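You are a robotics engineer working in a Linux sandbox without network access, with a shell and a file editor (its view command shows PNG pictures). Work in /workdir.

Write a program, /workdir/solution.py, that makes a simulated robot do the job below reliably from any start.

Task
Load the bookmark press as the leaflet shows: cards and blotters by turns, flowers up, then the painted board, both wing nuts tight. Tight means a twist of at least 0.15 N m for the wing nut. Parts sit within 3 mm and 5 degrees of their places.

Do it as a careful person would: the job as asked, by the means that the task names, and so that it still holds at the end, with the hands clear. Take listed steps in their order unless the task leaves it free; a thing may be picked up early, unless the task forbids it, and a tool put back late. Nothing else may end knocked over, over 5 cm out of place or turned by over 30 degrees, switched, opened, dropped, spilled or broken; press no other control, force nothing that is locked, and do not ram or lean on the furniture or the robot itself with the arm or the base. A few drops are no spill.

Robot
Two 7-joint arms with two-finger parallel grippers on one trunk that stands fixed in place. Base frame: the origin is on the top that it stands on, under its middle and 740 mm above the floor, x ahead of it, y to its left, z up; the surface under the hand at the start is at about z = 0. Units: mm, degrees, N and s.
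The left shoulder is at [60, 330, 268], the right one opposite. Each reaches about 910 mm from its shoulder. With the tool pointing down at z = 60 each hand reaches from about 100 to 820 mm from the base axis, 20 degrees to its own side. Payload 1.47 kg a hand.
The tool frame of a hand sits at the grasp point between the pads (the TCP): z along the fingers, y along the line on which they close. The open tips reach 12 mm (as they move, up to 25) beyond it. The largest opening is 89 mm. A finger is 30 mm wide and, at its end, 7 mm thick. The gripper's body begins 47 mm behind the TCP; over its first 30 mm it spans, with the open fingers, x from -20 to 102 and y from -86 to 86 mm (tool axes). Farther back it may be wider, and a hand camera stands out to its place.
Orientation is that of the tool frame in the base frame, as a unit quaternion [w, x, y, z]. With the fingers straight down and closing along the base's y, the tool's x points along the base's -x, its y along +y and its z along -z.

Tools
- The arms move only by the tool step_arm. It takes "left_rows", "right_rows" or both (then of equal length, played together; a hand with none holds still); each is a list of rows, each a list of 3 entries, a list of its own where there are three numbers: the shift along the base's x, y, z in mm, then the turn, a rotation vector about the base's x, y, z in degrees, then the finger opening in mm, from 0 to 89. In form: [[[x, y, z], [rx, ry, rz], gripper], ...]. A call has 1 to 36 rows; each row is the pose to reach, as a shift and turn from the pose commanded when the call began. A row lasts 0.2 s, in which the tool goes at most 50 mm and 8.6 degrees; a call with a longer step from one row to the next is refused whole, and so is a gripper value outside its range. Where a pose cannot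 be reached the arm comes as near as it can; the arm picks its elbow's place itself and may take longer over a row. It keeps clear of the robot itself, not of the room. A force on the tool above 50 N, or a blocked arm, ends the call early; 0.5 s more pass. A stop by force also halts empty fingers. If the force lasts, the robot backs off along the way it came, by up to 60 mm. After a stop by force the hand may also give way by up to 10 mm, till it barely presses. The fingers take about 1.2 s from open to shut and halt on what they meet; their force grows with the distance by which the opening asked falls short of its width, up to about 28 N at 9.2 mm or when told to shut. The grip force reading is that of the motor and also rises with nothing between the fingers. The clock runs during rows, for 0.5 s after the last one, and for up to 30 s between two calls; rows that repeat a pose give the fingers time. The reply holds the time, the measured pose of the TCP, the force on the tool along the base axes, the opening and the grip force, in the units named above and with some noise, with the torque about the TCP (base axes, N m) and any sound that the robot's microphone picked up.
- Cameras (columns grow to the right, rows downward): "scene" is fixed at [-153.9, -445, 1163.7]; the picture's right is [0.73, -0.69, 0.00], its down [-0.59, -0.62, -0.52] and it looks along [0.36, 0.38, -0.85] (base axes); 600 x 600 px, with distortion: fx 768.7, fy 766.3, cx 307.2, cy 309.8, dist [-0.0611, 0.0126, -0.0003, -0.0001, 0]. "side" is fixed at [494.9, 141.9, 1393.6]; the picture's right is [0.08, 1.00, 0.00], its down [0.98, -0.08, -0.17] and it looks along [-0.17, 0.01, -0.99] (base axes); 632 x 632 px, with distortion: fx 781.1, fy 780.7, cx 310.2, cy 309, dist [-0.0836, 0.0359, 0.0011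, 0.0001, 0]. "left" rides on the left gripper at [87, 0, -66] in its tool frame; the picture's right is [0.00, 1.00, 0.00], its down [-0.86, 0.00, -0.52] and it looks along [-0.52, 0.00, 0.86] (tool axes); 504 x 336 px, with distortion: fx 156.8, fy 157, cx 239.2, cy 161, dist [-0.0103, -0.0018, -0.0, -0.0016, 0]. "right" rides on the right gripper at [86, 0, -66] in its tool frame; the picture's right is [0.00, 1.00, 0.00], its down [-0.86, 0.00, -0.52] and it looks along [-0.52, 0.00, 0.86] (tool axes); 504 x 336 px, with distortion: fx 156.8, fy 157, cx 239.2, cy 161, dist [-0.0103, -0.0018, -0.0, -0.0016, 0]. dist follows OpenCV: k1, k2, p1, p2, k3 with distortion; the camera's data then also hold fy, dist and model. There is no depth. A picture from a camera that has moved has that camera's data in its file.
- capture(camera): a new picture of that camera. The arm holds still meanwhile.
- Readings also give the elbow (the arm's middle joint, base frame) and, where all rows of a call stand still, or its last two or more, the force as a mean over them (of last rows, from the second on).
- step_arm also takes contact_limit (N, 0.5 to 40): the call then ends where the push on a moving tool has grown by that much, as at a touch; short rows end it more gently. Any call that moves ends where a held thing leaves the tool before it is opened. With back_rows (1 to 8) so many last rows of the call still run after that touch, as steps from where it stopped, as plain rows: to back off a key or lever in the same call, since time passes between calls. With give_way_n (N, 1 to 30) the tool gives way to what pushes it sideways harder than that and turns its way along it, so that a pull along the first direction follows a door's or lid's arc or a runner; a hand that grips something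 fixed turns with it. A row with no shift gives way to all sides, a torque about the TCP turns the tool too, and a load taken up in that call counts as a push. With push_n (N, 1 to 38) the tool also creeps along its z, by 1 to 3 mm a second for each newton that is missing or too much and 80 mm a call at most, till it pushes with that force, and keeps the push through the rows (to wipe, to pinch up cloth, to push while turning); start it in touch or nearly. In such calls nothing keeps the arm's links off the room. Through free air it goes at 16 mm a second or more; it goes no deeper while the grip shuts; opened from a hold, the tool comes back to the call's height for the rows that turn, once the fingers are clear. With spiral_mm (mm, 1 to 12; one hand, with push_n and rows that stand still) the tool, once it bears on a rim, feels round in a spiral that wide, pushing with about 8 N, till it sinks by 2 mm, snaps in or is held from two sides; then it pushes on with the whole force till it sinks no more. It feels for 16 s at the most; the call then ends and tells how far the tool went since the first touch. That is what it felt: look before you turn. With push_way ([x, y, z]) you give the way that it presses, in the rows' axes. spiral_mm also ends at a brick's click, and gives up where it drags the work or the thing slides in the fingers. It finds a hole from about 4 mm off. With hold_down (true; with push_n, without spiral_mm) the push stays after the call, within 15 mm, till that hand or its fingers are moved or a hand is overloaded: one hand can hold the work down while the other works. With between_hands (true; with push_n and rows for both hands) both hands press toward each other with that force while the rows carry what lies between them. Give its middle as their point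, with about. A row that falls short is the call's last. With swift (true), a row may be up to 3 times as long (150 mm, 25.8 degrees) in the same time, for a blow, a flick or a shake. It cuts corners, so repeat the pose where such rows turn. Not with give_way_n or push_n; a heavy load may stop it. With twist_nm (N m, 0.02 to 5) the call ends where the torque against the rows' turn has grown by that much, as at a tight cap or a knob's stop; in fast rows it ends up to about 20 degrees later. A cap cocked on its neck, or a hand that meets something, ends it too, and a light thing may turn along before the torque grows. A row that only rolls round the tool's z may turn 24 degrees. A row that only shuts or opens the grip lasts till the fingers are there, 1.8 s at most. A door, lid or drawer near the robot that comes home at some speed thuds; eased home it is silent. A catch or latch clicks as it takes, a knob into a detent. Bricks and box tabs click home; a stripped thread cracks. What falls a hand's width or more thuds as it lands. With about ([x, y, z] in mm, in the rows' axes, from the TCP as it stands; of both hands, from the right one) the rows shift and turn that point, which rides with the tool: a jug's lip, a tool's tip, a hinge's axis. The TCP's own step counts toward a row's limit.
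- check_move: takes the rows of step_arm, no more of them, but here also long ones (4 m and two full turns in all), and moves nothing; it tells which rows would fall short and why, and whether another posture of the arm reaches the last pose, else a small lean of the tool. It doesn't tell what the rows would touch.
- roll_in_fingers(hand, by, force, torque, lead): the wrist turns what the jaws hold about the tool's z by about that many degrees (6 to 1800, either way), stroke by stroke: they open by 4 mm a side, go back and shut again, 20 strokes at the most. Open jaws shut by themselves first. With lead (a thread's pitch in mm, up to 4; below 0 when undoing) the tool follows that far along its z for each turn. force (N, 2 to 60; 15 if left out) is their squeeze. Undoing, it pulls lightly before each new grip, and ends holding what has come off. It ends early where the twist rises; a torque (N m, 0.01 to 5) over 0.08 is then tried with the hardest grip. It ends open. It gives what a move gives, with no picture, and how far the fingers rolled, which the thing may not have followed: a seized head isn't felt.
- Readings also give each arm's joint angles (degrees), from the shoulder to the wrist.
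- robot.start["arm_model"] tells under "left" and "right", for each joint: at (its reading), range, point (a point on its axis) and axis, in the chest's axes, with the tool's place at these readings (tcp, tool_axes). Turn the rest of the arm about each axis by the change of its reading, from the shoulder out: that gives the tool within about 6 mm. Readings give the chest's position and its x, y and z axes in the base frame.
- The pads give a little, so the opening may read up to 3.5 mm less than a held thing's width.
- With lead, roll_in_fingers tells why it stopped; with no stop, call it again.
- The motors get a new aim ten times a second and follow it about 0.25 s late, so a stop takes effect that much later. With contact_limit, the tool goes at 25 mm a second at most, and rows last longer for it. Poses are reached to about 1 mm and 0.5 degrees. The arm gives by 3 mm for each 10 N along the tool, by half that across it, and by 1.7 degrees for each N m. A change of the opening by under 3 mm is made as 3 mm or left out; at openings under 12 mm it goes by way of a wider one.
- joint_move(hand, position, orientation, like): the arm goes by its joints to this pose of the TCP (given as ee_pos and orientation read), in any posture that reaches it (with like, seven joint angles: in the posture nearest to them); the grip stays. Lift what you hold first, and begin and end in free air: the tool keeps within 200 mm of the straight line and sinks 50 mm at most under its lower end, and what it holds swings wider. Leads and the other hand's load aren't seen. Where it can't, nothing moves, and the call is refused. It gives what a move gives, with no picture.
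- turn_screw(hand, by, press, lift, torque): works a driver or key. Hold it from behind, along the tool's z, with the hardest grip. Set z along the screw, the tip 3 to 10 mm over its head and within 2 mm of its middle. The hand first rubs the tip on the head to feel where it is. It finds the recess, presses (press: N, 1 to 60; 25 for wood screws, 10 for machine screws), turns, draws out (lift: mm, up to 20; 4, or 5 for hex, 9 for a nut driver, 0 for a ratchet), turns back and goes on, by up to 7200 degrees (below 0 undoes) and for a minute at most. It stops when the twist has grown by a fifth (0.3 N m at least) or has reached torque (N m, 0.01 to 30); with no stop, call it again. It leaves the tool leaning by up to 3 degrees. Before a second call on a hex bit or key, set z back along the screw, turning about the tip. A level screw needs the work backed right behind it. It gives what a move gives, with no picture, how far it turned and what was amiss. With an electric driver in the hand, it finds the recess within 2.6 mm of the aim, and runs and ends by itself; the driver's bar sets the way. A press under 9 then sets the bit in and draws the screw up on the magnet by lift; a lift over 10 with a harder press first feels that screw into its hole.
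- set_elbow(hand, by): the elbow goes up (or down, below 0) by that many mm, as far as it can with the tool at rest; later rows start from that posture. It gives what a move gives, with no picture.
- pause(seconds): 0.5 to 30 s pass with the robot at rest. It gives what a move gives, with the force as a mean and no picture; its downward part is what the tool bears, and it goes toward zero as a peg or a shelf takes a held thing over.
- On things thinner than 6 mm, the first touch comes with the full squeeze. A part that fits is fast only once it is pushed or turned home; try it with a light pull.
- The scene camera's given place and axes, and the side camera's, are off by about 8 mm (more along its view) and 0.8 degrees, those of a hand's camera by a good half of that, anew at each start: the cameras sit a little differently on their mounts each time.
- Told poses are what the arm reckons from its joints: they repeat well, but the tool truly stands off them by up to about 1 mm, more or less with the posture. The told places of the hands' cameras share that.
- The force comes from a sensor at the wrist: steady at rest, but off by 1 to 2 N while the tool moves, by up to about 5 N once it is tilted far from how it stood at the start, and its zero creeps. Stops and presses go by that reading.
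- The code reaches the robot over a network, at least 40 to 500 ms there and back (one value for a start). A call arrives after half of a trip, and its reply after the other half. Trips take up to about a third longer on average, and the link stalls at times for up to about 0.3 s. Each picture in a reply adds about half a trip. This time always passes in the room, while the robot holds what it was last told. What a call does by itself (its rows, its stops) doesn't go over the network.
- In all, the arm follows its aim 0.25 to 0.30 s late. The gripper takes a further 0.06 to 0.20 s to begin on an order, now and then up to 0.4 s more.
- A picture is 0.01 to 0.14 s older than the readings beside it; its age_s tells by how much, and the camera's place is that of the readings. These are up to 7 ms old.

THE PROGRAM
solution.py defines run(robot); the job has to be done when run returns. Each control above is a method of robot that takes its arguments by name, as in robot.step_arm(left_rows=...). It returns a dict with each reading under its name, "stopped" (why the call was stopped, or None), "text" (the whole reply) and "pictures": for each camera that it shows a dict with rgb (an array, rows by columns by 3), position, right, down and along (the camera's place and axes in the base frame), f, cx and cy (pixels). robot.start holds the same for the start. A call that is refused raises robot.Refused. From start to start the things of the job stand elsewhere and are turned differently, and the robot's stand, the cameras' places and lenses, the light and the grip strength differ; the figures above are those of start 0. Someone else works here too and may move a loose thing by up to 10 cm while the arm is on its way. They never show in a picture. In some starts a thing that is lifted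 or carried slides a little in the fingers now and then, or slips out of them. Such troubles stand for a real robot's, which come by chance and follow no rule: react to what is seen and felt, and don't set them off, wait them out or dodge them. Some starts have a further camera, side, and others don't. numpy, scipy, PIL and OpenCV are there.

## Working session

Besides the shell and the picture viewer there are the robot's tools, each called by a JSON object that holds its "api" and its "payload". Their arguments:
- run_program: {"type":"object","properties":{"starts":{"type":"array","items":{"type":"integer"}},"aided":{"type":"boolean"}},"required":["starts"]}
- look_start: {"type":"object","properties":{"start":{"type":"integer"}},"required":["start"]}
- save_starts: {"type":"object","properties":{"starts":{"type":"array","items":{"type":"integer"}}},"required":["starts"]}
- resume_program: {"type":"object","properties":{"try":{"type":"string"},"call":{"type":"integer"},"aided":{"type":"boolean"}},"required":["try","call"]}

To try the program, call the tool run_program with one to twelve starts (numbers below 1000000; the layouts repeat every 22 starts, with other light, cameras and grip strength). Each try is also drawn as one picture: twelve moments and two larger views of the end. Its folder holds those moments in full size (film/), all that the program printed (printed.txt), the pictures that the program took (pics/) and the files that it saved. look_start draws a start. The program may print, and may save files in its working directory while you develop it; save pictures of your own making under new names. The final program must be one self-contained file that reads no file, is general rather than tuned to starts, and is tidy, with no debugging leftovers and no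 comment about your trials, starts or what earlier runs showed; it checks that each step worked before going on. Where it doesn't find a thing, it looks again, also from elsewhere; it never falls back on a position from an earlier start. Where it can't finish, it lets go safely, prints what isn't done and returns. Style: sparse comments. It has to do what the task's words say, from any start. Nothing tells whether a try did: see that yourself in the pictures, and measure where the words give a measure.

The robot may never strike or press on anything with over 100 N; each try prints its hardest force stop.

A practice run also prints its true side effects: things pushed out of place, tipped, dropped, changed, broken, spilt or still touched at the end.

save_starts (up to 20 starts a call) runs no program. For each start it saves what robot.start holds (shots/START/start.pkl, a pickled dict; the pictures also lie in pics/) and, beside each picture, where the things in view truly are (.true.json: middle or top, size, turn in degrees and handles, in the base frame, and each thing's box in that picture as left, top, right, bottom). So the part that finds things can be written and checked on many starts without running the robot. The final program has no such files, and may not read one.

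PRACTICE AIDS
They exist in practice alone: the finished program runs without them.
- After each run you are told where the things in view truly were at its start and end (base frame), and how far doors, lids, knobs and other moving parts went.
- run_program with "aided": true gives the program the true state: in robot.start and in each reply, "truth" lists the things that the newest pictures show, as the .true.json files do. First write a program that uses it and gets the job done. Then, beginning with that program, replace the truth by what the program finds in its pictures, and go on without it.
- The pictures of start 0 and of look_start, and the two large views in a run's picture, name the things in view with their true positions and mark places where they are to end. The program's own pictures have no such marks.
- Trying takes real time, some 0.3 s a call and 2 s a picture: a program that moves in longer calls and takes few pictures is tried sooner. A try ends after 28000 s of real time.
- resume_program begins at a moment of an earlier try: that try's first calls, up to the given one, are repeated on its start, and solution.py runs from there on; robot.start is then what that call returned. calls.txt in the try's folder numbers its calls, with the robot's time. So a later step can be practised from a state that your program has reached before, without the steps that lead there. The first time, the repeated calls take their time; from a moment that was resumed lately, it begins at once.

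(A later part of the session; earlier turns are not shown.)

```bash
cd /workdir && python dev/build.py && wc -l dev/src/* solution.py && cat dev/src/a_core.py dev/src/b_shot.py
```

```text
1622 lines
   108 dev/src/a_core.py
   113 dev/src/b_shot.py
   214 dev/src/c_sheet.py
   149 dev/src/d_nut.py
    62 dev/src/e_room.py
   305 dev/src/f_arm.py
   399 dev/src/g_job.py
   224 dev/src/h_nuts.py
    18 dev/src/z_run.py
  1622 solution.py
  3214 total
"""Loads the bookmark press: card, daisies, card, fern, card, painted board, two wing nuts.

A pose is x, y, z, yaw, pitch, roll. A sheet's frame sits on its top face, a nut's under its hub.
A hand's frame sits at the TCP with z up the wrist and the camera on the side of -x.
"""
from contextlib import suppress
from functools import cached_property, partial

import cv2
import numpy as np
from scipy import ndimage, optimize
from scipy.spatial.transform import Rotation

STACK = ("base", "card", "daisy", "card", "fern", "card", "board")
THICKNESS = {"base": 14.0, "card": 4.0, "daisy": 2.5, "fern": 2.5, "board": 10.0}
HALF_LENGTH, HALF_WIDTH = 100.0, 28.0
HOLE_X, HOLE_RADIUS = 82.0, 3.9
HOLES = np.array([[-HOLE_X, 0, 0], [HOLE_X, 0, 0]])
BOLT_TOP = 51.0
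RAIL_TOP, RIM_TOP, TRAY_FLOOR = 18.0, 12.0, 6.0
PAD_HALF = 15.5
LENS = np.array([-87.0, 0.0, 66.0])
UP = np.array([0.0, 0.0, 1.0])
DOWNWARD = np.diag([-1.0, 1.0, -1.0])


class Trouble(Exception):
    """A step did not work out."""


# ---------------------------------------------------------------- geometry

def wrap(angle, period=360.0):
    return (angle + period / 2) % period - period / 2


def length(v):
    return np.linalg.norm(v, axis=-1)


def unit(v):
    return v / np.maximum(length(v)[..., None], 1e-9)


def heading(angle):
    a = np.radians(angle)
    return np.stack([np.cos(a), np.sin(a), np.zeros_like(a)], -1)


def bearing(v):
    return np.degrees(np.arctan2(v[..., 1], v[..., 0]))


def grid(*axes):
    return np.stack(np.meshgrid(*axes, indexing="ij"), -1).reshape(-1, len(axes)).astype(float)


def offset(x=0.0, y=0.0, z=0.0, yaw=0.0, pitch=0.0, roll=0.0):
    return np.stack(np.broadcast_arrays(x, y, z, yaw, pitch, roll), -1).astype(float)


def axes_of(pose):
    angles = np.moveaxis(np.radians(pose[..., 3:]), -1, 0)
    (ca, cb, cc), (sa, sb, sc) = np.cos(angles), np.sin(angles)
    return np.stack([ca * cb, ca * sb * sc - sa * cc, ca * sb * cc + sa * sc,
                     sa * cb, sa * sb * sc + ca * cc, sa * sb * cc - ca * sc,
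                     -sb, cb * sc, cb * cc], -1).reshape(pose.shape[:-1] + (3, 3))


def pose_of(position, axes):
    angles = [np.arctan2(axes[..., 1, 0], axes[..., 0, 0]), -np.arcsin(np.clip(axes[..., 2, 0], -1, 1)),
              np.arctan2(axes[..., 2, 1], axes[..., 2, 2])]
    return np.concatenate([position, np.degrees(np.stack(angles, -1))], -1)


def to_world(pose, points):
    return np.asarray(points, float) @ axes_of(pose).swapaxes(-1, -2) + pose[..., None, :3]


def to_local(pose, points):
    return (points - pose[..., None, :3]) @ axes_of(pose)


def compose(pose, inner):
    return pose_of(to_world(pose, inner[..., None, :3])[..., 0, :], axes_of(pose) @ axes_of(inner))


def relative(pose, other):
    return pose_of(to_local(pose, other[..., None, :3])[..., 0, :], axes_of(pose).swapaxes(-1, -2) @ axes_of(other))


def inverse(pose):
    return relative(pose, offset())


def segment_distance(points, a, b):
    share = np.clip(((points - a) * (b - a)).sum(-1) / np.maximum(((b - a) ** 2).sum(-1), 1e-9), 0, 1)
    return length(points - a - share[..., None] * (b - a))


def sheet_distance(pose, points):
    """How far points lie outside a sheet's outline."""
    return (np.abs(to_local(pose, points)[..., :2]) - [HALF_LENGTH, HALF_WIDTH]).max(-1)


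def tip_reach(gap):
    """How far the finger tips stand beyond the TCP."""
    return np.interp(gap, [0, 14, 25, 36, 46, 56, 70, 80, 89], [24.3, 25.1, 25.1, 24.5, 23.4, 21.8, 18.7, 15.7, 12.3])


# ---------------------------------------------------------------- pictures

TABLE, GREY, TRAY, WOOD, PINK, YELLOW, LEAF, PETAL, DARK = range(9)
# log(red / green) and log(blue / green), once the picture is balanced on the table's colour
HUES = ((TABLE, -0.12, 0.13), (TABLE, -0.25, 0.2), (GREY, 0.0, 0.01), (GREY, 0.03, -0.07), (TRAY, -0.13, -0.1),
        (TRAY, -0.12, -0.25), (WOOD, 0.15, -0.22), (WOOD, 0.2, -0.38), (WOOD, 0.3, -0.6), (WOOD, 0.4, -0.9),
        (PINK, 0.22, 0.1), (PINK, 0.38, 0.1), (YELLOW, 0.03, -0.4), (YELLOW, 0.05, -0.65), (LEAF, -0.3, -0.6),
        (PETAL, 0.75, -0.3), (PETAL, 0.2, 0.45))


def hues_of(rgb, gains=1):
    unclipped = np.where(rgb > 250, 1.1 * rgb, rgb).astype(np.float32)
    soft = cv2.GaussianBlur(unclipped * gains, (0, 0), 0.8) + 4
    return np.log(soft[..., ::2] / soft[..., 1:2])


def colour_gains(shots):
    """Channel gains that give the table top, the commonest bluish thing, its usual colour."""
    hues = np.vstack([hues_of(shot.raw)[:180:2, 130:370:2].reshape(-1, 2) for shot in shots])
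    blueness = hues[:, 1] - hues[:, 0]
    table = np.median(hues[blueness > np.percentile(blueness, 65)], 0)
    for _ in range(4):
        table = np.median(hues[length(hues - table) < 0.06], 0)
    red, blue = np.exp(HUES[0][1:] - table)
    return np.float32([red, 1, blue])


def hidden_by_hand(points, gap):
    """Which points of the hand's frame the fingers hide from the camera."""
    ray = points - LENS
    share = (-PAD_HALF - LENS[0]) / np.maximum(ray[..., :1], 1e-6)
    _, y, z = np.moveaxis(LENS + share * ray, -1, 0)
    fingers = (z > -tip_reach(gap) - 10) & (1.45 * np.abs(y) > gap / 2 - 7) & (np.abs(y) < gap / 2 + 26)
    return (share[..., 0] < 1) & (fingers | (z > np.where(np.abs(y) < gap / 4, 38, 26)))


class Shot:
    """A picture of a hand camera. The mount is the camera's own shift and turn from its told place."""

    def __init__(self, picture, gains, mount, hand, gap, pillars):
        self.raw, self.gains = np.asarray(picture["rgb"]), gains
        self.told_place = np.array(picture["position"], float)
        self.told_axes = Rotation.from_matrix(np.array([picture[k] for k in ("right", "down", "along")]).T).as_matrix()
        self.focus = np.array([picture["f"], picture.get("fy", picture["f"])])
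        self.centre = np.array([picture["cx"], picture["cy"]])
        self.dist = picture.get("dist", np.zeros(5))
        self.mount, self.hand, self.gap, self.pillars = mount, hand, gap, pillars

    @cached_property
    def rgb(self):
        return self.raw.astype(np.float32) * self.gains

    @cached_property
    def hues(self):
        return hues_of(self.raw, self.gains)

    @cached_property
    def labels(self):
        known = np.float32(HUES)
        labels = known[length(self.hues[:, :, None] - known[:, 1:]).argmin(-1), 0].astype(np.uint8)
        labels[cv2.blur(self.rgb, (3, 3)).max(-1) < 40] = DARK
        return labels

    @property
    def place(self):
        return self.told_place + self.told_axes @ self.mount[:3]

    def project(self, points, mount=None):
        seen = to_local(self.mount if mount is None else mount, (points - self.told_place) @ self.told_axes)
        x, y = np.moveaxis(np.clip(seen[..., :2] / np.maximum(seen[..., 2:], 1e-3), -2, 2), -1, 0)
        k1, k2, p1, p2, _ = self.dist
        r = x * x + y * y
        gain = 1 + k1 * r + k2 * r * r
        return np.stack([x * gain + 2 * p1 * x * y + p2 * (r + 2 * x * x),
                         y * gain + p1 * (r + 2 * y * y) + 2 * p2 * x * y], -1) * self.focus + self.centre

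    def sees(self, points):
        pixels = self.project(points)
        seen = ((pixels > 4) & (pixels < np.array(self.labels.shape[::-1]) - 5)).all(-1)
        seen &= unit(points - self.place) @ self.told_axes[:, 2] > 0.47
        for pillar in self.pillars:
            seen &= segment_distance(pillar[:2], self.place[:2], points[..., :2]) > 60
        return seen & ~hidden_by_hand(to_local(self.hand, points), self.gap)

    def read(self, image, points):
        return sample(image, self.project(points))

    def share(self, labels):
        return cv2.GaussianBlur(np.isin(self.labels, labels).astype(np.float32), (0, 0), 0.7)


def sample(image, pixels):
    count = pixels.size // 2
    where = np.resize(pixels.astype(np.float32), (count // 1024 + 1, 1024, 2))
    way = cv2.INTER_NEAREST if image.dtype == np.uint8 else cv2.INTER_LINEAR
    values = cv2.remap(image, where, None, way, borderMode=cv2.BORDER_REPLICATE)
    return values.reshape((-1,) + image.shape[2:])[:count].reshape(pixels.shape[:-1] + image.shape[2:])


def cells(low, high, step, z=0.0):
    xs, ys = np.arange(low[0], high[0], step), np.arange(low[1], high[1], step)
    return grid(xs, ys, [z]).reshape(len(xs), len(ys), 3)


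def mosaic(shots, points):
    """The share of each label at each point; steep, near views count most."""
    votes = np.zeros(points.shape[:-1] + (DARK + 1,), np.float32)
    for shot in shots:
        weight = shot.sees(points) * (300 / length(points - shot.place)) ** 6
        votes += weight[..., None] * (shot.read(shot.labels, points)[..., None] == np.arange(DARK + 1))
    return votes / (votes.sum(-1, keepdims=True) + 1e-3)
```

```bash
cd /workdir && cat dev/src/c_sheet.py dev/src/d_nut.py
```

```text
# ---------------------------------------------------------------- seeing sheets

TAN = [WOOD, YELLOW]
GROUND = {"base": TAN, "card": TAN, "daisy": [PINK], "fern": TAN, "board": TAN}
MOTIF = {"base": TAN, "card": [WOOD], "daisy": [PINK, GREY], "fern": [YELLOW, LEAF, TRAY], "board": [PETAL]}
MOTIF_SHARE = {"base": 1.0, "card": 1.0, "daisy": 0.8, "fern": 0.6, "board": 0.3}
PLAIN_PARTS = np.vstack([grid(np.arange(-92, 93, 8), [-22, 22], [0]), grid([-93, 93], [-14, -8, 8, 14], [0])])
WHOLE_SHEET = grid([-106, -HOLE_X, 0, HOLE_X, 106], [-30, 0, 30], [0])
MIDDLE_PART = grid(np.arange(-48, 49, 4), [-8, -4, 0, 4, 8], [0])
# how far a fitted pose may stray from its guess
LOOSE = np.array([20.0, 20, 15, 10, 8, 8])
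FLAT = np.array([20.0, 20, 0.5, 10, 0.1, 0.1])
KNOWN = np.array([3.0, 3, 2, 2, 0.3, 0.2])
PINCHED = np.array([15.0, 2, 5, 1, 8, 0.2])
FAIR_FIT = 0.35


def window_mean(image, window):
    return cv2.filter2D(image, -1, window.astype(np.float32) / window.sum(), borderType=cv2.BORDER_CONSTANT)


def spot_sheets(shots, kind, top, low, high, count):
    """Rough poses of the patches that look most like a sheet of this kind."""
    points = cells(low, high, 4, top)
    seen = mosaic(shots, points)
    ground, motif = seen[..., GROUND[kind]].sum(-1), seen[..., MOTIF[kind]].sum(-1)
    around = 1 - ground - seen[..., GREY] - (kind == "base") * seen[..., TRAY] / 2
    patch = cells((-116, -116), (117, 117), 4)
    yaws = np.arange(0, 180, 4.0)
    scores = []
    for yaw in yaws:
        out = sheet_distance(offset(yaw=yaw), patch)
        middle = (out < -18) & (length(patch) < 50)
        scores.append(window_mean(ground, (out < 0) & (out > -14)) * window_mean(around, (out > 3) & (out < 13))
                      * np.minimum(1, window_mean(motif, middle) / MOTIF_SHARE[kind]))
    best, turned = np.max(scores, 0), yaws[np.argmax(scores, 0)]
    found = []
    while len(found) < count and best.max() > 0.3:
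        k = np.unravel_index(best.argmax(), best.shape)
        found.append(offset(*points[k], turned[k]))
        best[sheet_distance(found[-1], points) < 22] = 0
    return found


def sheet_outline(eye, depth):
    """Points, tangents and outward normals of a sheet's silhouette, seen from the eye."""
    sides, ends = grid(np.arange(-96, 97, 4), [-1, 1], [0]), grid([-1, 1], np.arange(-24, 25, 2), [0])
    points = np.vstack([sides * [1, HALF_WIDTH, 0], ends * [HALF_LENGTH, 1, 0]])
    normals = np.vstack([sides * [0, 1, 0], ends * [1, 0, 0]])
    points[((eye - points) * normals).sum(1) > 0, 2] = -depth
    return points, np.cross(UP, normals), normals


def find_edges(shot, ground, pose, outline, reach):
    """Where the ground colour ends along each normal: points, pixels, their normals, and the normals sought."""
    points, tangents, normals = outline
    seen = shot.sees(to_world(pose, points))
    if not seen.any():
        return points[:0], points[:0, :2], points[:0, :2], normals[:0], normals[:0]
    pixels, ahead, beyond = (shot.project(to_world(pose, (points + 0.2 * way)[seen])) for way in (0, tangents, normals))
    across = unit(ahead - pixels)[:, ::-1] * [1, -1]
    across *= np.sign(((beyond - pixels) * across).sum(1, keepdims=True))
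    steps = np.arange(-reach, reach + 0.1, 0.5)
    line = pixels[:, None] + steps[:, None] * across[:, None]
    drop = sample(ground, line - 1.5 * across[:, None]) - sample(ground, line + 1.5 * across[:, None])
    edges = pixels + steps[(drop * (1 - 0.3 * np.abs(steps) / reach)).argmax(1), None] * across
    fine = np.arange(-2.5, 2.6, 0.5)
    for _ in range(3):
        colours = sample(shot.rgb, edges[:, None] + fine[:, None] * across[:, None])
        outer, contrast = colours[:, -1], colours[:, 0] - colours[:, -1]
        # leave out the outer colour's own direction, so that shadows beside the edge don't count
        contrast -= outer * ((contrast * outer).sum(1) / ((outer ** 2).sum(1) + 2000))[:, None]
        level = (colours - outer[:, None]) @ unit(contrast)[:, :, None]
        inside = np.clip(level / np.maximum(level[:, :1], 1), 0, 1)
        edges += (0.5 * inside.sum(1) - 2.75) * across
    good = (drop.max(1) > 0.4) & (level[:, 0, 0] > 9)
    return points[seen][good], edges[good], across[good], normals[seen][good], normals[seen]


def find_holes(shot, pose, reach):
    """Those of the holes that show as dark dots within so many mm of their places, and their pixels."""
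    patch = cells((-34, -34), (35, 35), 1)
    radius = length(cells((-9, -9), (10, 10), 1))
    holes, pixels = [], []
    for hole in HOLES:
        points = to_world(pose, hole + patch)
        light = np.log(shot.read(shot.rgb, points)[..., 0] + 10)
        dip = cv2.erode(light, np.uint8(np.abs(radius - 8.5) < 1)) - window_mean(light, radius < HOLE_RADIUS)
        dip *= shot.sees(points) & (length(patch * [1, 1.5, 0]) < reach)
        if dip.max() > 0.12:
            dot = length(patch - patch.reshape(-1, 3)[dip.argmax()]) < 6.5
            darkness = np.clip(np.percentile(light[dot], 75) - light[dot], 1e-6, dip.max())
            holes.append(hole)
            pixels.append(shot.project(np.average(points[dot], 0, darkness)))
    return np.reshape(holes, (-1, 3)), np.reshape(pixels, (-1, 2))


def fit_outline(shots, kind, guess, freedom, bolted=False, calibrate=False):
    """Fits a pose, and perhaps the camera's mount, to edges and open holes. Also gives the share of them
    that agree, lengthwise or crosswise, whichever is less."""
    depth = guess[2] if bolted and kind != "daisy" else THICKNESS[kind]
    grounds = [shot.share(GROUND[kind]) for shot in shots]
    spread = np.r_[freedom, 0.3, [5, 5, 5, 0.6, 0.6, 0.6] if calibrate else []]
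    prior = np.r_[guess, np.zeros(len(spread) - 6)]
    state = np.r_[guess, 0, shots[0].mount if calibrate else []]
    with_holes = [] if bolted else shots

    def misses(x):
        return np.concatenate([((shot.project(to_world(x[:6], points), x[7:] if calibrate else None) - edges)
                                * across).sum(1) + x[6] for shot, (points, edges, across, *_) in zip(shots, found)])

    def others(x, weight):
        return np.concatenate([(x - prior) / spread] + [weight * (shot.project(to_world(x[:6], points)) - pixels).ravel()
                                                        for shot, (points, pixels) in zip(shots, holes)])

    def solve(residuals):
        return optimize.least_squares(residuals, state, method="lm", xtol=1e-5, ftol=1e-3).x

    holes = [find_holes(shot, guess, 24) for shot in with_holes]
    state = solve(lambda x: others(x, 1))
    for reach in (14, 8, 4, 2.5)[2 * (freedom is KNOWN):]:
        holes = [find_holes(shot, state[:6], 1.5 * reach) for shot in with_holes]
        found = [find_edges(shot, ground, state[:6], sheet_outline(to_local(state[:6], shot.place)[0], depth), reach)
                 for shot, ground in zip(shots, grounds)]
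        for scale in (reach, reach / 3, reach / 6):
            weights = 1 / np.hypot(1, misses(state) / scale)
            state = solve(lambda x: np.r_[weights * misses(x), others(x, reach / 2)])
        if calibrate:
            shots[0].mount[:] = state[7:]
    met, sought = (np.vstack([f[k] for f in found])[:, :2] ** 2 for k in (3, 4))
    agreeing = met[np.abs(misses(state)) < 1.1].sum(0) + [10 * sum(len(points) for points, _ in holes), 0]
    return state[:6], (agreeing / np.maximum(sought.sum(0), 16)).min()


def colour_share(shots, labels, points):
    seen = mosaic(shots, points)
    return seen[:, labels].sum() / max(seen[:, :DARK].sum(), 0.3 * len(points))


def fit_sheet(shots, kind, guess, freedom, bolted=False):
    """The pose of a sheet near the guess, and how well it fits, from 0 to 1."""
    pose, agreeing = fit_outline(shots, kind, guess, freedom, bolted)
    plain = colour_share(shots, GROUND[kind], to_world(pose, PLAIN_PARTS))
    motif = colour_share(shots, MOTIF[kind], to_world(pose, MIDDLE_PART))
    dbg('fit', kind, len(shots), pose, round(agreeing, 2), round(plain, 2), round(motif, 2))
    return pose, agreeing * (plain > 0.65 and motif > 0.6 * MOTIF_SHARE[kind] and pose[2] > -2)


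def bolts_show(shots, kind, pose):
    """Whether both bolts show against the sheet, as far as they are seen from the side."""
    shanks = grid([-HOLE_X, HOLE_X], [0], np.arange(4, BOLT_TOP - pose[2], 1.5))
    covered = []
    for shot in shots:
        eye = to_local(pose, shot.place)[0]
        behind = eye + (shanks - eye) * eye[2] / (eye[2] - shanks[:, 2:])
        telling = (length((behind - shanks)[:, :2]) > HOLE_RADIUS + 2.5) & (sheet_distance(offset(), behind) < -2)
        points = to_world(pose, shanks)
        covered.extend((shot.read(shot.share(GROUND[kind]), points) < 0.7)[telling & shot.sees(points)])
    dbg('bolts', len(covered), np.sum(covered))
    return np.sum(covered) >= 0.3 * len(covered) - 2


def fit_press(shots, layers, guess, calibrate):
    """The pose of the press's top if the press is near the guess and holds so many layers, else None."""
    kind, top = STACK[layers], sum(THICKNESS[kind] for kind in STACK[:layers + 1])

    def roughs():
        if not calibrate:
            yield offset(*guess[:2], top, guess[3]), KNOWN
        yield offset(*guess[:2], top, guess[3]), FLAT
        for pose in spot_sheets(shots, kind, top, guess[:2] - 220, guess[:2] + 220, 3):
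            if length(pose[:2] - guess[:2]) < 115:
                yield pose, FLAT

    low, high = top - (2.5 if layers == 1 else 4.5), top + (1.5 if layers == 0 else 4.5)
    for rough, freedom in roughs():
        if freedom is FLAT:
            rough = fit_outline(shots, kind, rough, FLAT, True, calibrate)[0]
        pose, fit = fit_sheet(shots, kind, rough, KNOWN, True)
        if fit > FAIR_FIT and low < pose[2] < high and bolts_show(shots, kind, pose):
            return offset(*pose[:2], top, guess[3] + wrap(pose[3] - guess[3], 180))
        if calibrate:
            shots[0].mount[:] = 0
    return None


def sheet_near(shots, kind, guess, press):
    """The pose of a loose sheet of this kind at or near the guess, or None."""
    def spotted(top):
        poses = spot_sheets(shots, kind, top, guess[:2] - 220, guess[:2] + 220, 3)
        return sorted(poses, key=lambda pose: length(pose[:2] - guess[:2]))

    def roughs():
        yield guess
        for top in (guess[2], 5, 30, 55):
            for pose in spotted(top)[:1]:
                for tilt in offset(pitch=[0, 15, -15, 0, 0], roll=[0, 0, 0, 35, -35])[:5 if top == 30 else 1]:
                    yield pose + tilt

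    best, best_fit = None, FAIR_FIT
    for rough in roughs():
        pose, fit = fit_sheet(shots, kind, rough, LOOSE, kind == "base")
        if fit > best_fit and (kind == "base" or not is_top_of(press, pose)):
            best, best_fit = pose, fit + 0.05
        if best_fit > 0.8:
            break
    return best


def is_top_of(press, pose):
    x, y, z, yaw, pitch, _ = relative(press, pose)
    return max(abs(x), abs(y), abs(wrap(yaw, 180))) < 5 and z < 4 and abs(pitch) < 3


# ---------------------------------------------------------------- seeing nuts

WING = np.array([[6.6, 2.2], [11.2, 2.2], [17.4, 8.2], [18.0, 15.6], [15.5, 18.6], [12.0, 18.2], [5.4, 8.6]])
WING_HALF, HUB_HEIGHT, HUB_RADII = 1.5, 8.4, (7.0, 5.5)
NUT_MIDDLE = np.array([[0.0, 0.0, 9.0]])
LYING = 113.0


def nut_edges():
    """Points along the nut's edges, each with its stretch of edge and the normals of both faces."""
    edges = []

    def add(a, b, one, other):
        count = int(np.ceil(length(b - a) / 3))
        edges.extend((a + (b - a) * (k + 0.5) / count, (b - a) / count, one, other) for k in range(count))

    for side, face in grid([-1, 1], [-1, 1]):
        corners = np.insert(WING * [side, 1], 1, face * WING_HALF, axis=1)
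        for a, b in zip(corners, corners[1:]):
            add(a, b, np.array([0, face, 0]), unit(np.cross([0, side, 0], b - a)))
    slope = UP * (HUB_RADII[0] - HUB_RADII[1]) / HUB_HEIGHT
    for angle in np.r_[30:151:20, 210:331:20]:
        ahead, behind = heading(angle + 10.0), heading(angle - 10.0)
        for radius, z, end in zip(HUB_RADII, (0, HUB_HEIGHT), (-UP, UP)):
            add(radius * behind + z * UP, radius * ahead + z * UP, end, heading(angle) + slope)
        add(HUB_RADII[0] * heading(angle), HUB_RADII[1] * heading(angle) + HUB_HEIGHT * UP, behind + slope, ahead + slope)
    return np.moveaxis(edges, 1, 0)


NUT_POINTS, NUT_STRETCHES, *NUT_FACES = nut_edges()


def metal_of(shot):
    return np.clip(1.3 - length(shot.hues - np.float32([0.0, 0.03])) / 0.11, 0, 1)


def spot_nuts(shots, points, allowed, count):
    """Places of the small patches that look most like bare metal."""
    total, weights = 0, 0.02
    for shot in shots:
        light = np.log(shot.rgb.mean(-1) + 15)
        busy = cv2.blur(np.abs(light - cv2.blur(light, (9, 9))), (7, 7))
        tinted = cv2.dilate(shot.share([WOOD, YELLOW, PINK]), np.ones((3, 3)))
        weight = shot.sees(points) * (300 / length(points - shot.place)) ** 6
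        total = total + weight * shot.read((0.3 + metal_of(shot)) * np.tanh(busy / 0.05) * (1 - tinted), points)
        weights = weights + weight
    metal = cv2.GaussianBlur(total / weights, (0, 0), 3)
    along_lines = np.max([np.roll(metal, way, (0, 1)) + np.roll(metal, -way, (0, 1))
                          for way in np.rint(14 * heading(np.arange(0, 180, 15))[:, :2]).astype(int)], 0) / 2
    score = (metal - along_lines) * allowed
    found = []
    while len(found) < count and score.max() > 0.05:
        found.append(points[np.unravel_index(score.argmax(), score.shape)])
        dbg('spot', found[-1], round(score.max(), 2))
        score[length(points - found[-1]) < 32] = 0
    return found


def resting_nuts(states):
    """Nut poses from x and y of the middle, the height of what it lies on, and its angles."""
    poses = states * [0, 0, 0, 1, 1, 1]
    poses[:, :2] = states[:, :2] - to_world(poses, NUT_MIDDLE)[:, 0, :2]
    poses[:, 2] = states[:, 2] - to_world(poses, NUT_POINTS)[..., 2].min(1)
    return poses


def nut_scores(shots, images, poses, blur):
    """How well the pictures show the silhouettes of nuts in these poses."""
    total = 0
    axes = axes_of(poses)
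    for shot, image in zip(shots, images):
        view = unit(to_local(poses, shot.place)[:, 0] - NUT_MIDDLE)
        who, edge = np.nonzero((view @ NUT_FACES[0].T) * (view @ NUT_FACES[1].T) < 0)
        out = np.cross(NUT_STRETCHES[edge], view[who])
        step = blur * unit(out) * np.sign((out * (NUT_FACES[0] + NUT_FACES[1])[edge]).sum(1, keepdims=True))
        pairs = np.stack([NUT_POINTS[edge] - step, NUT_POINTS[edge] + step], 1)
        values = shot.read(image, pairs @ axes[who].swapaxes(1, 2) + poses[who, None, :3])
        metal, light = (values[:, 0] - values[:, 1]).T
        evidence = metal + 0.7 * np.tanh(np.abs(light) / 0.2) - 0.25
        total = total + np.bincount(who, evidence * length(out), len(poses))
    return total / (100 * len(shots))


def fit_nut(shots, near, radius, floors):
    """The nut pose that explains the pictures best, and its score."""
    images = [np.dstack([metal_of(s), np.log(cv2.GaussianBlur(s.rgb.mean(-1), (0, 0), 0.6) + 15)]) for s in shots]
    random = np.random.default_rng(0)
    shifts = np.arange(-radius, radius + 1, 3.0)
    results = []
    for floor in floors:
        for pitches, roll, give, handicap in (([0], LYING, 0, 0), ([0], 0, 0, 0), ([-15, 15], 92, 1, 0.05)):
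            states = grid(near[0] + shifts, near[1] + shifts, [floor], np.arange(0, 360 if roll else 180, 15), pitches, [roll])
            for blur, keep in zip(np.geomspace(2.2, 0.7, 7), (30, 16, 10, 8, 6, 4, 1)):
                scores = nut_scores(shots, images, resting_nuts(states), blur)
                best = states[np.argsort(-scores)[:keep]]
                spread = blur ** 2 * np.array([0.25, 0.25, 0, 1.5, 2 * give, 2 * give])
                states = np.vstack([best, best[random.integers(keep, size=300)] + random.normal(0, spread, (300, 6))])
                states[:, 5] = np.minimum(states[:, 5], LYING - 0.8 * np.abs(states[:, 4]))
            results.append((resting_nuts(best)[0], scores.max() - handicap))
    return max(results, key=lambda result: result[1])


class Relief:
    """The heights of table, tray floor, rims and rails round a nut."""

    def __init__(self, shots, near):
        self.low = near[:2] - 70
        seen = {z: mosaic(shots, cells(self.low, near[:2] + 70, 1, z)) for z in (0, RIM_TOP, RAIL_TOP)}
        table, tray = (cv2.GaussianBlur(seen[0][..., labels].sum(-1), (0, 0), 5) for labels in ([TABLE], [TRAY, LEAF]))
        heights = np.select([(seen[RAIL_TOP][..., WOOD] > 0.75) & (ndimage.maximum_filter(table, 25) < 0.3),
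                             seen[RIM_TOP][..., WOOD] > 0.75, tray > table], [RAIL_TOP, RIM_TOP, TRAY_FLOOR])
        self.heights = ndimage.maximum_filter(heights, 3)

    def at(self, points):
        k = np.clip(np.rint(points[..., :2] - self.low).astype(int), 0, len(self.heights) - 2)
        return self.heights[k[..., 0], k[..., 1]]


def nut_grasps(nut, height_at):
    """Hand poses that get the nut between the pads, the openings for them, and how doubtful each is."""
    yaw, pitch, roll, along = grid(np.arange(0, 360, 15), (-25, -12, 0, 15, 30, 45, 65), (-20, -10, 0, 10, 20),
                                   np.arange(-10, 11, 2)).T
    points = to_world(nut, NUT_POINTS)
    hands = offset(*to_world(nut, NUT_MIDDLE)[0], nut[3] + yaw, pitch, roll)
    hands[:, :3] += (along * np.where(pitch, 1, 2))[:, None] * heading(hands[:, 3])
    across = to_local(hands, points)[..., 1]
    gaps = np.ptp(across, axis=1) + 9
    reach = tip_reach(gaps - 9)
    hands = compose(hands, offset(-PAD_HALF * np.sign(pitch), (across.max(1) + across.min(1)) / 2, reach))
    x, side, out = grid(np.linspace(-PAD_HALF, PAD_HALF, 8), [-1, 1], [-4, 0, 4, 8]).T
    tips = to_world(hands, offset(x, side * (gaps[:, None] / 2 + out), -reach[:, None])[..., :3])
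    hands[:, 2] += (height_at(tips) - tips[..., 2]).max(1) + 0.7
    across = to_local(hands, points)[..., 1]
    hands[:, :3] += (across.max(1) + across.min(1))[:, None] / 2 * heading(hands[:, 3] + 90)

    local = to_local(hands, points)
    depth = np.minimum(PAD_HALF - np.abs(local[..., 0]), local[..., 2] + reach[:, None])
    doubt, contacts = np.abs(roll) / 30, []
    for side in (-1, 1):
        levels = [np.where(depth > least, side * local[..., 1], -99) for least in (-1, 0.5, 1.5, 3)]
        first, sure = levels[0].max(1), levels[1].max(1)
        doubt += sum(np.minimum(first - level.max(1), 3) for level in levels[1:]) / 3 + 9 * (levels[2].max(1) < -90)
        touching = (levels[1] > sure[:, None] - 0.8)[..., None]
        contacts.append((touching * local).sum(1) / touching.sum(1))
    span = contacts[1] - contacts[0]
    doubt += 3 * length(span[:, ::2]) / np.maximum(span[:, 1], 1) + np.maximum(0, 9 - span[:, 1]) / 2
    return hands, gaps, doubt
```

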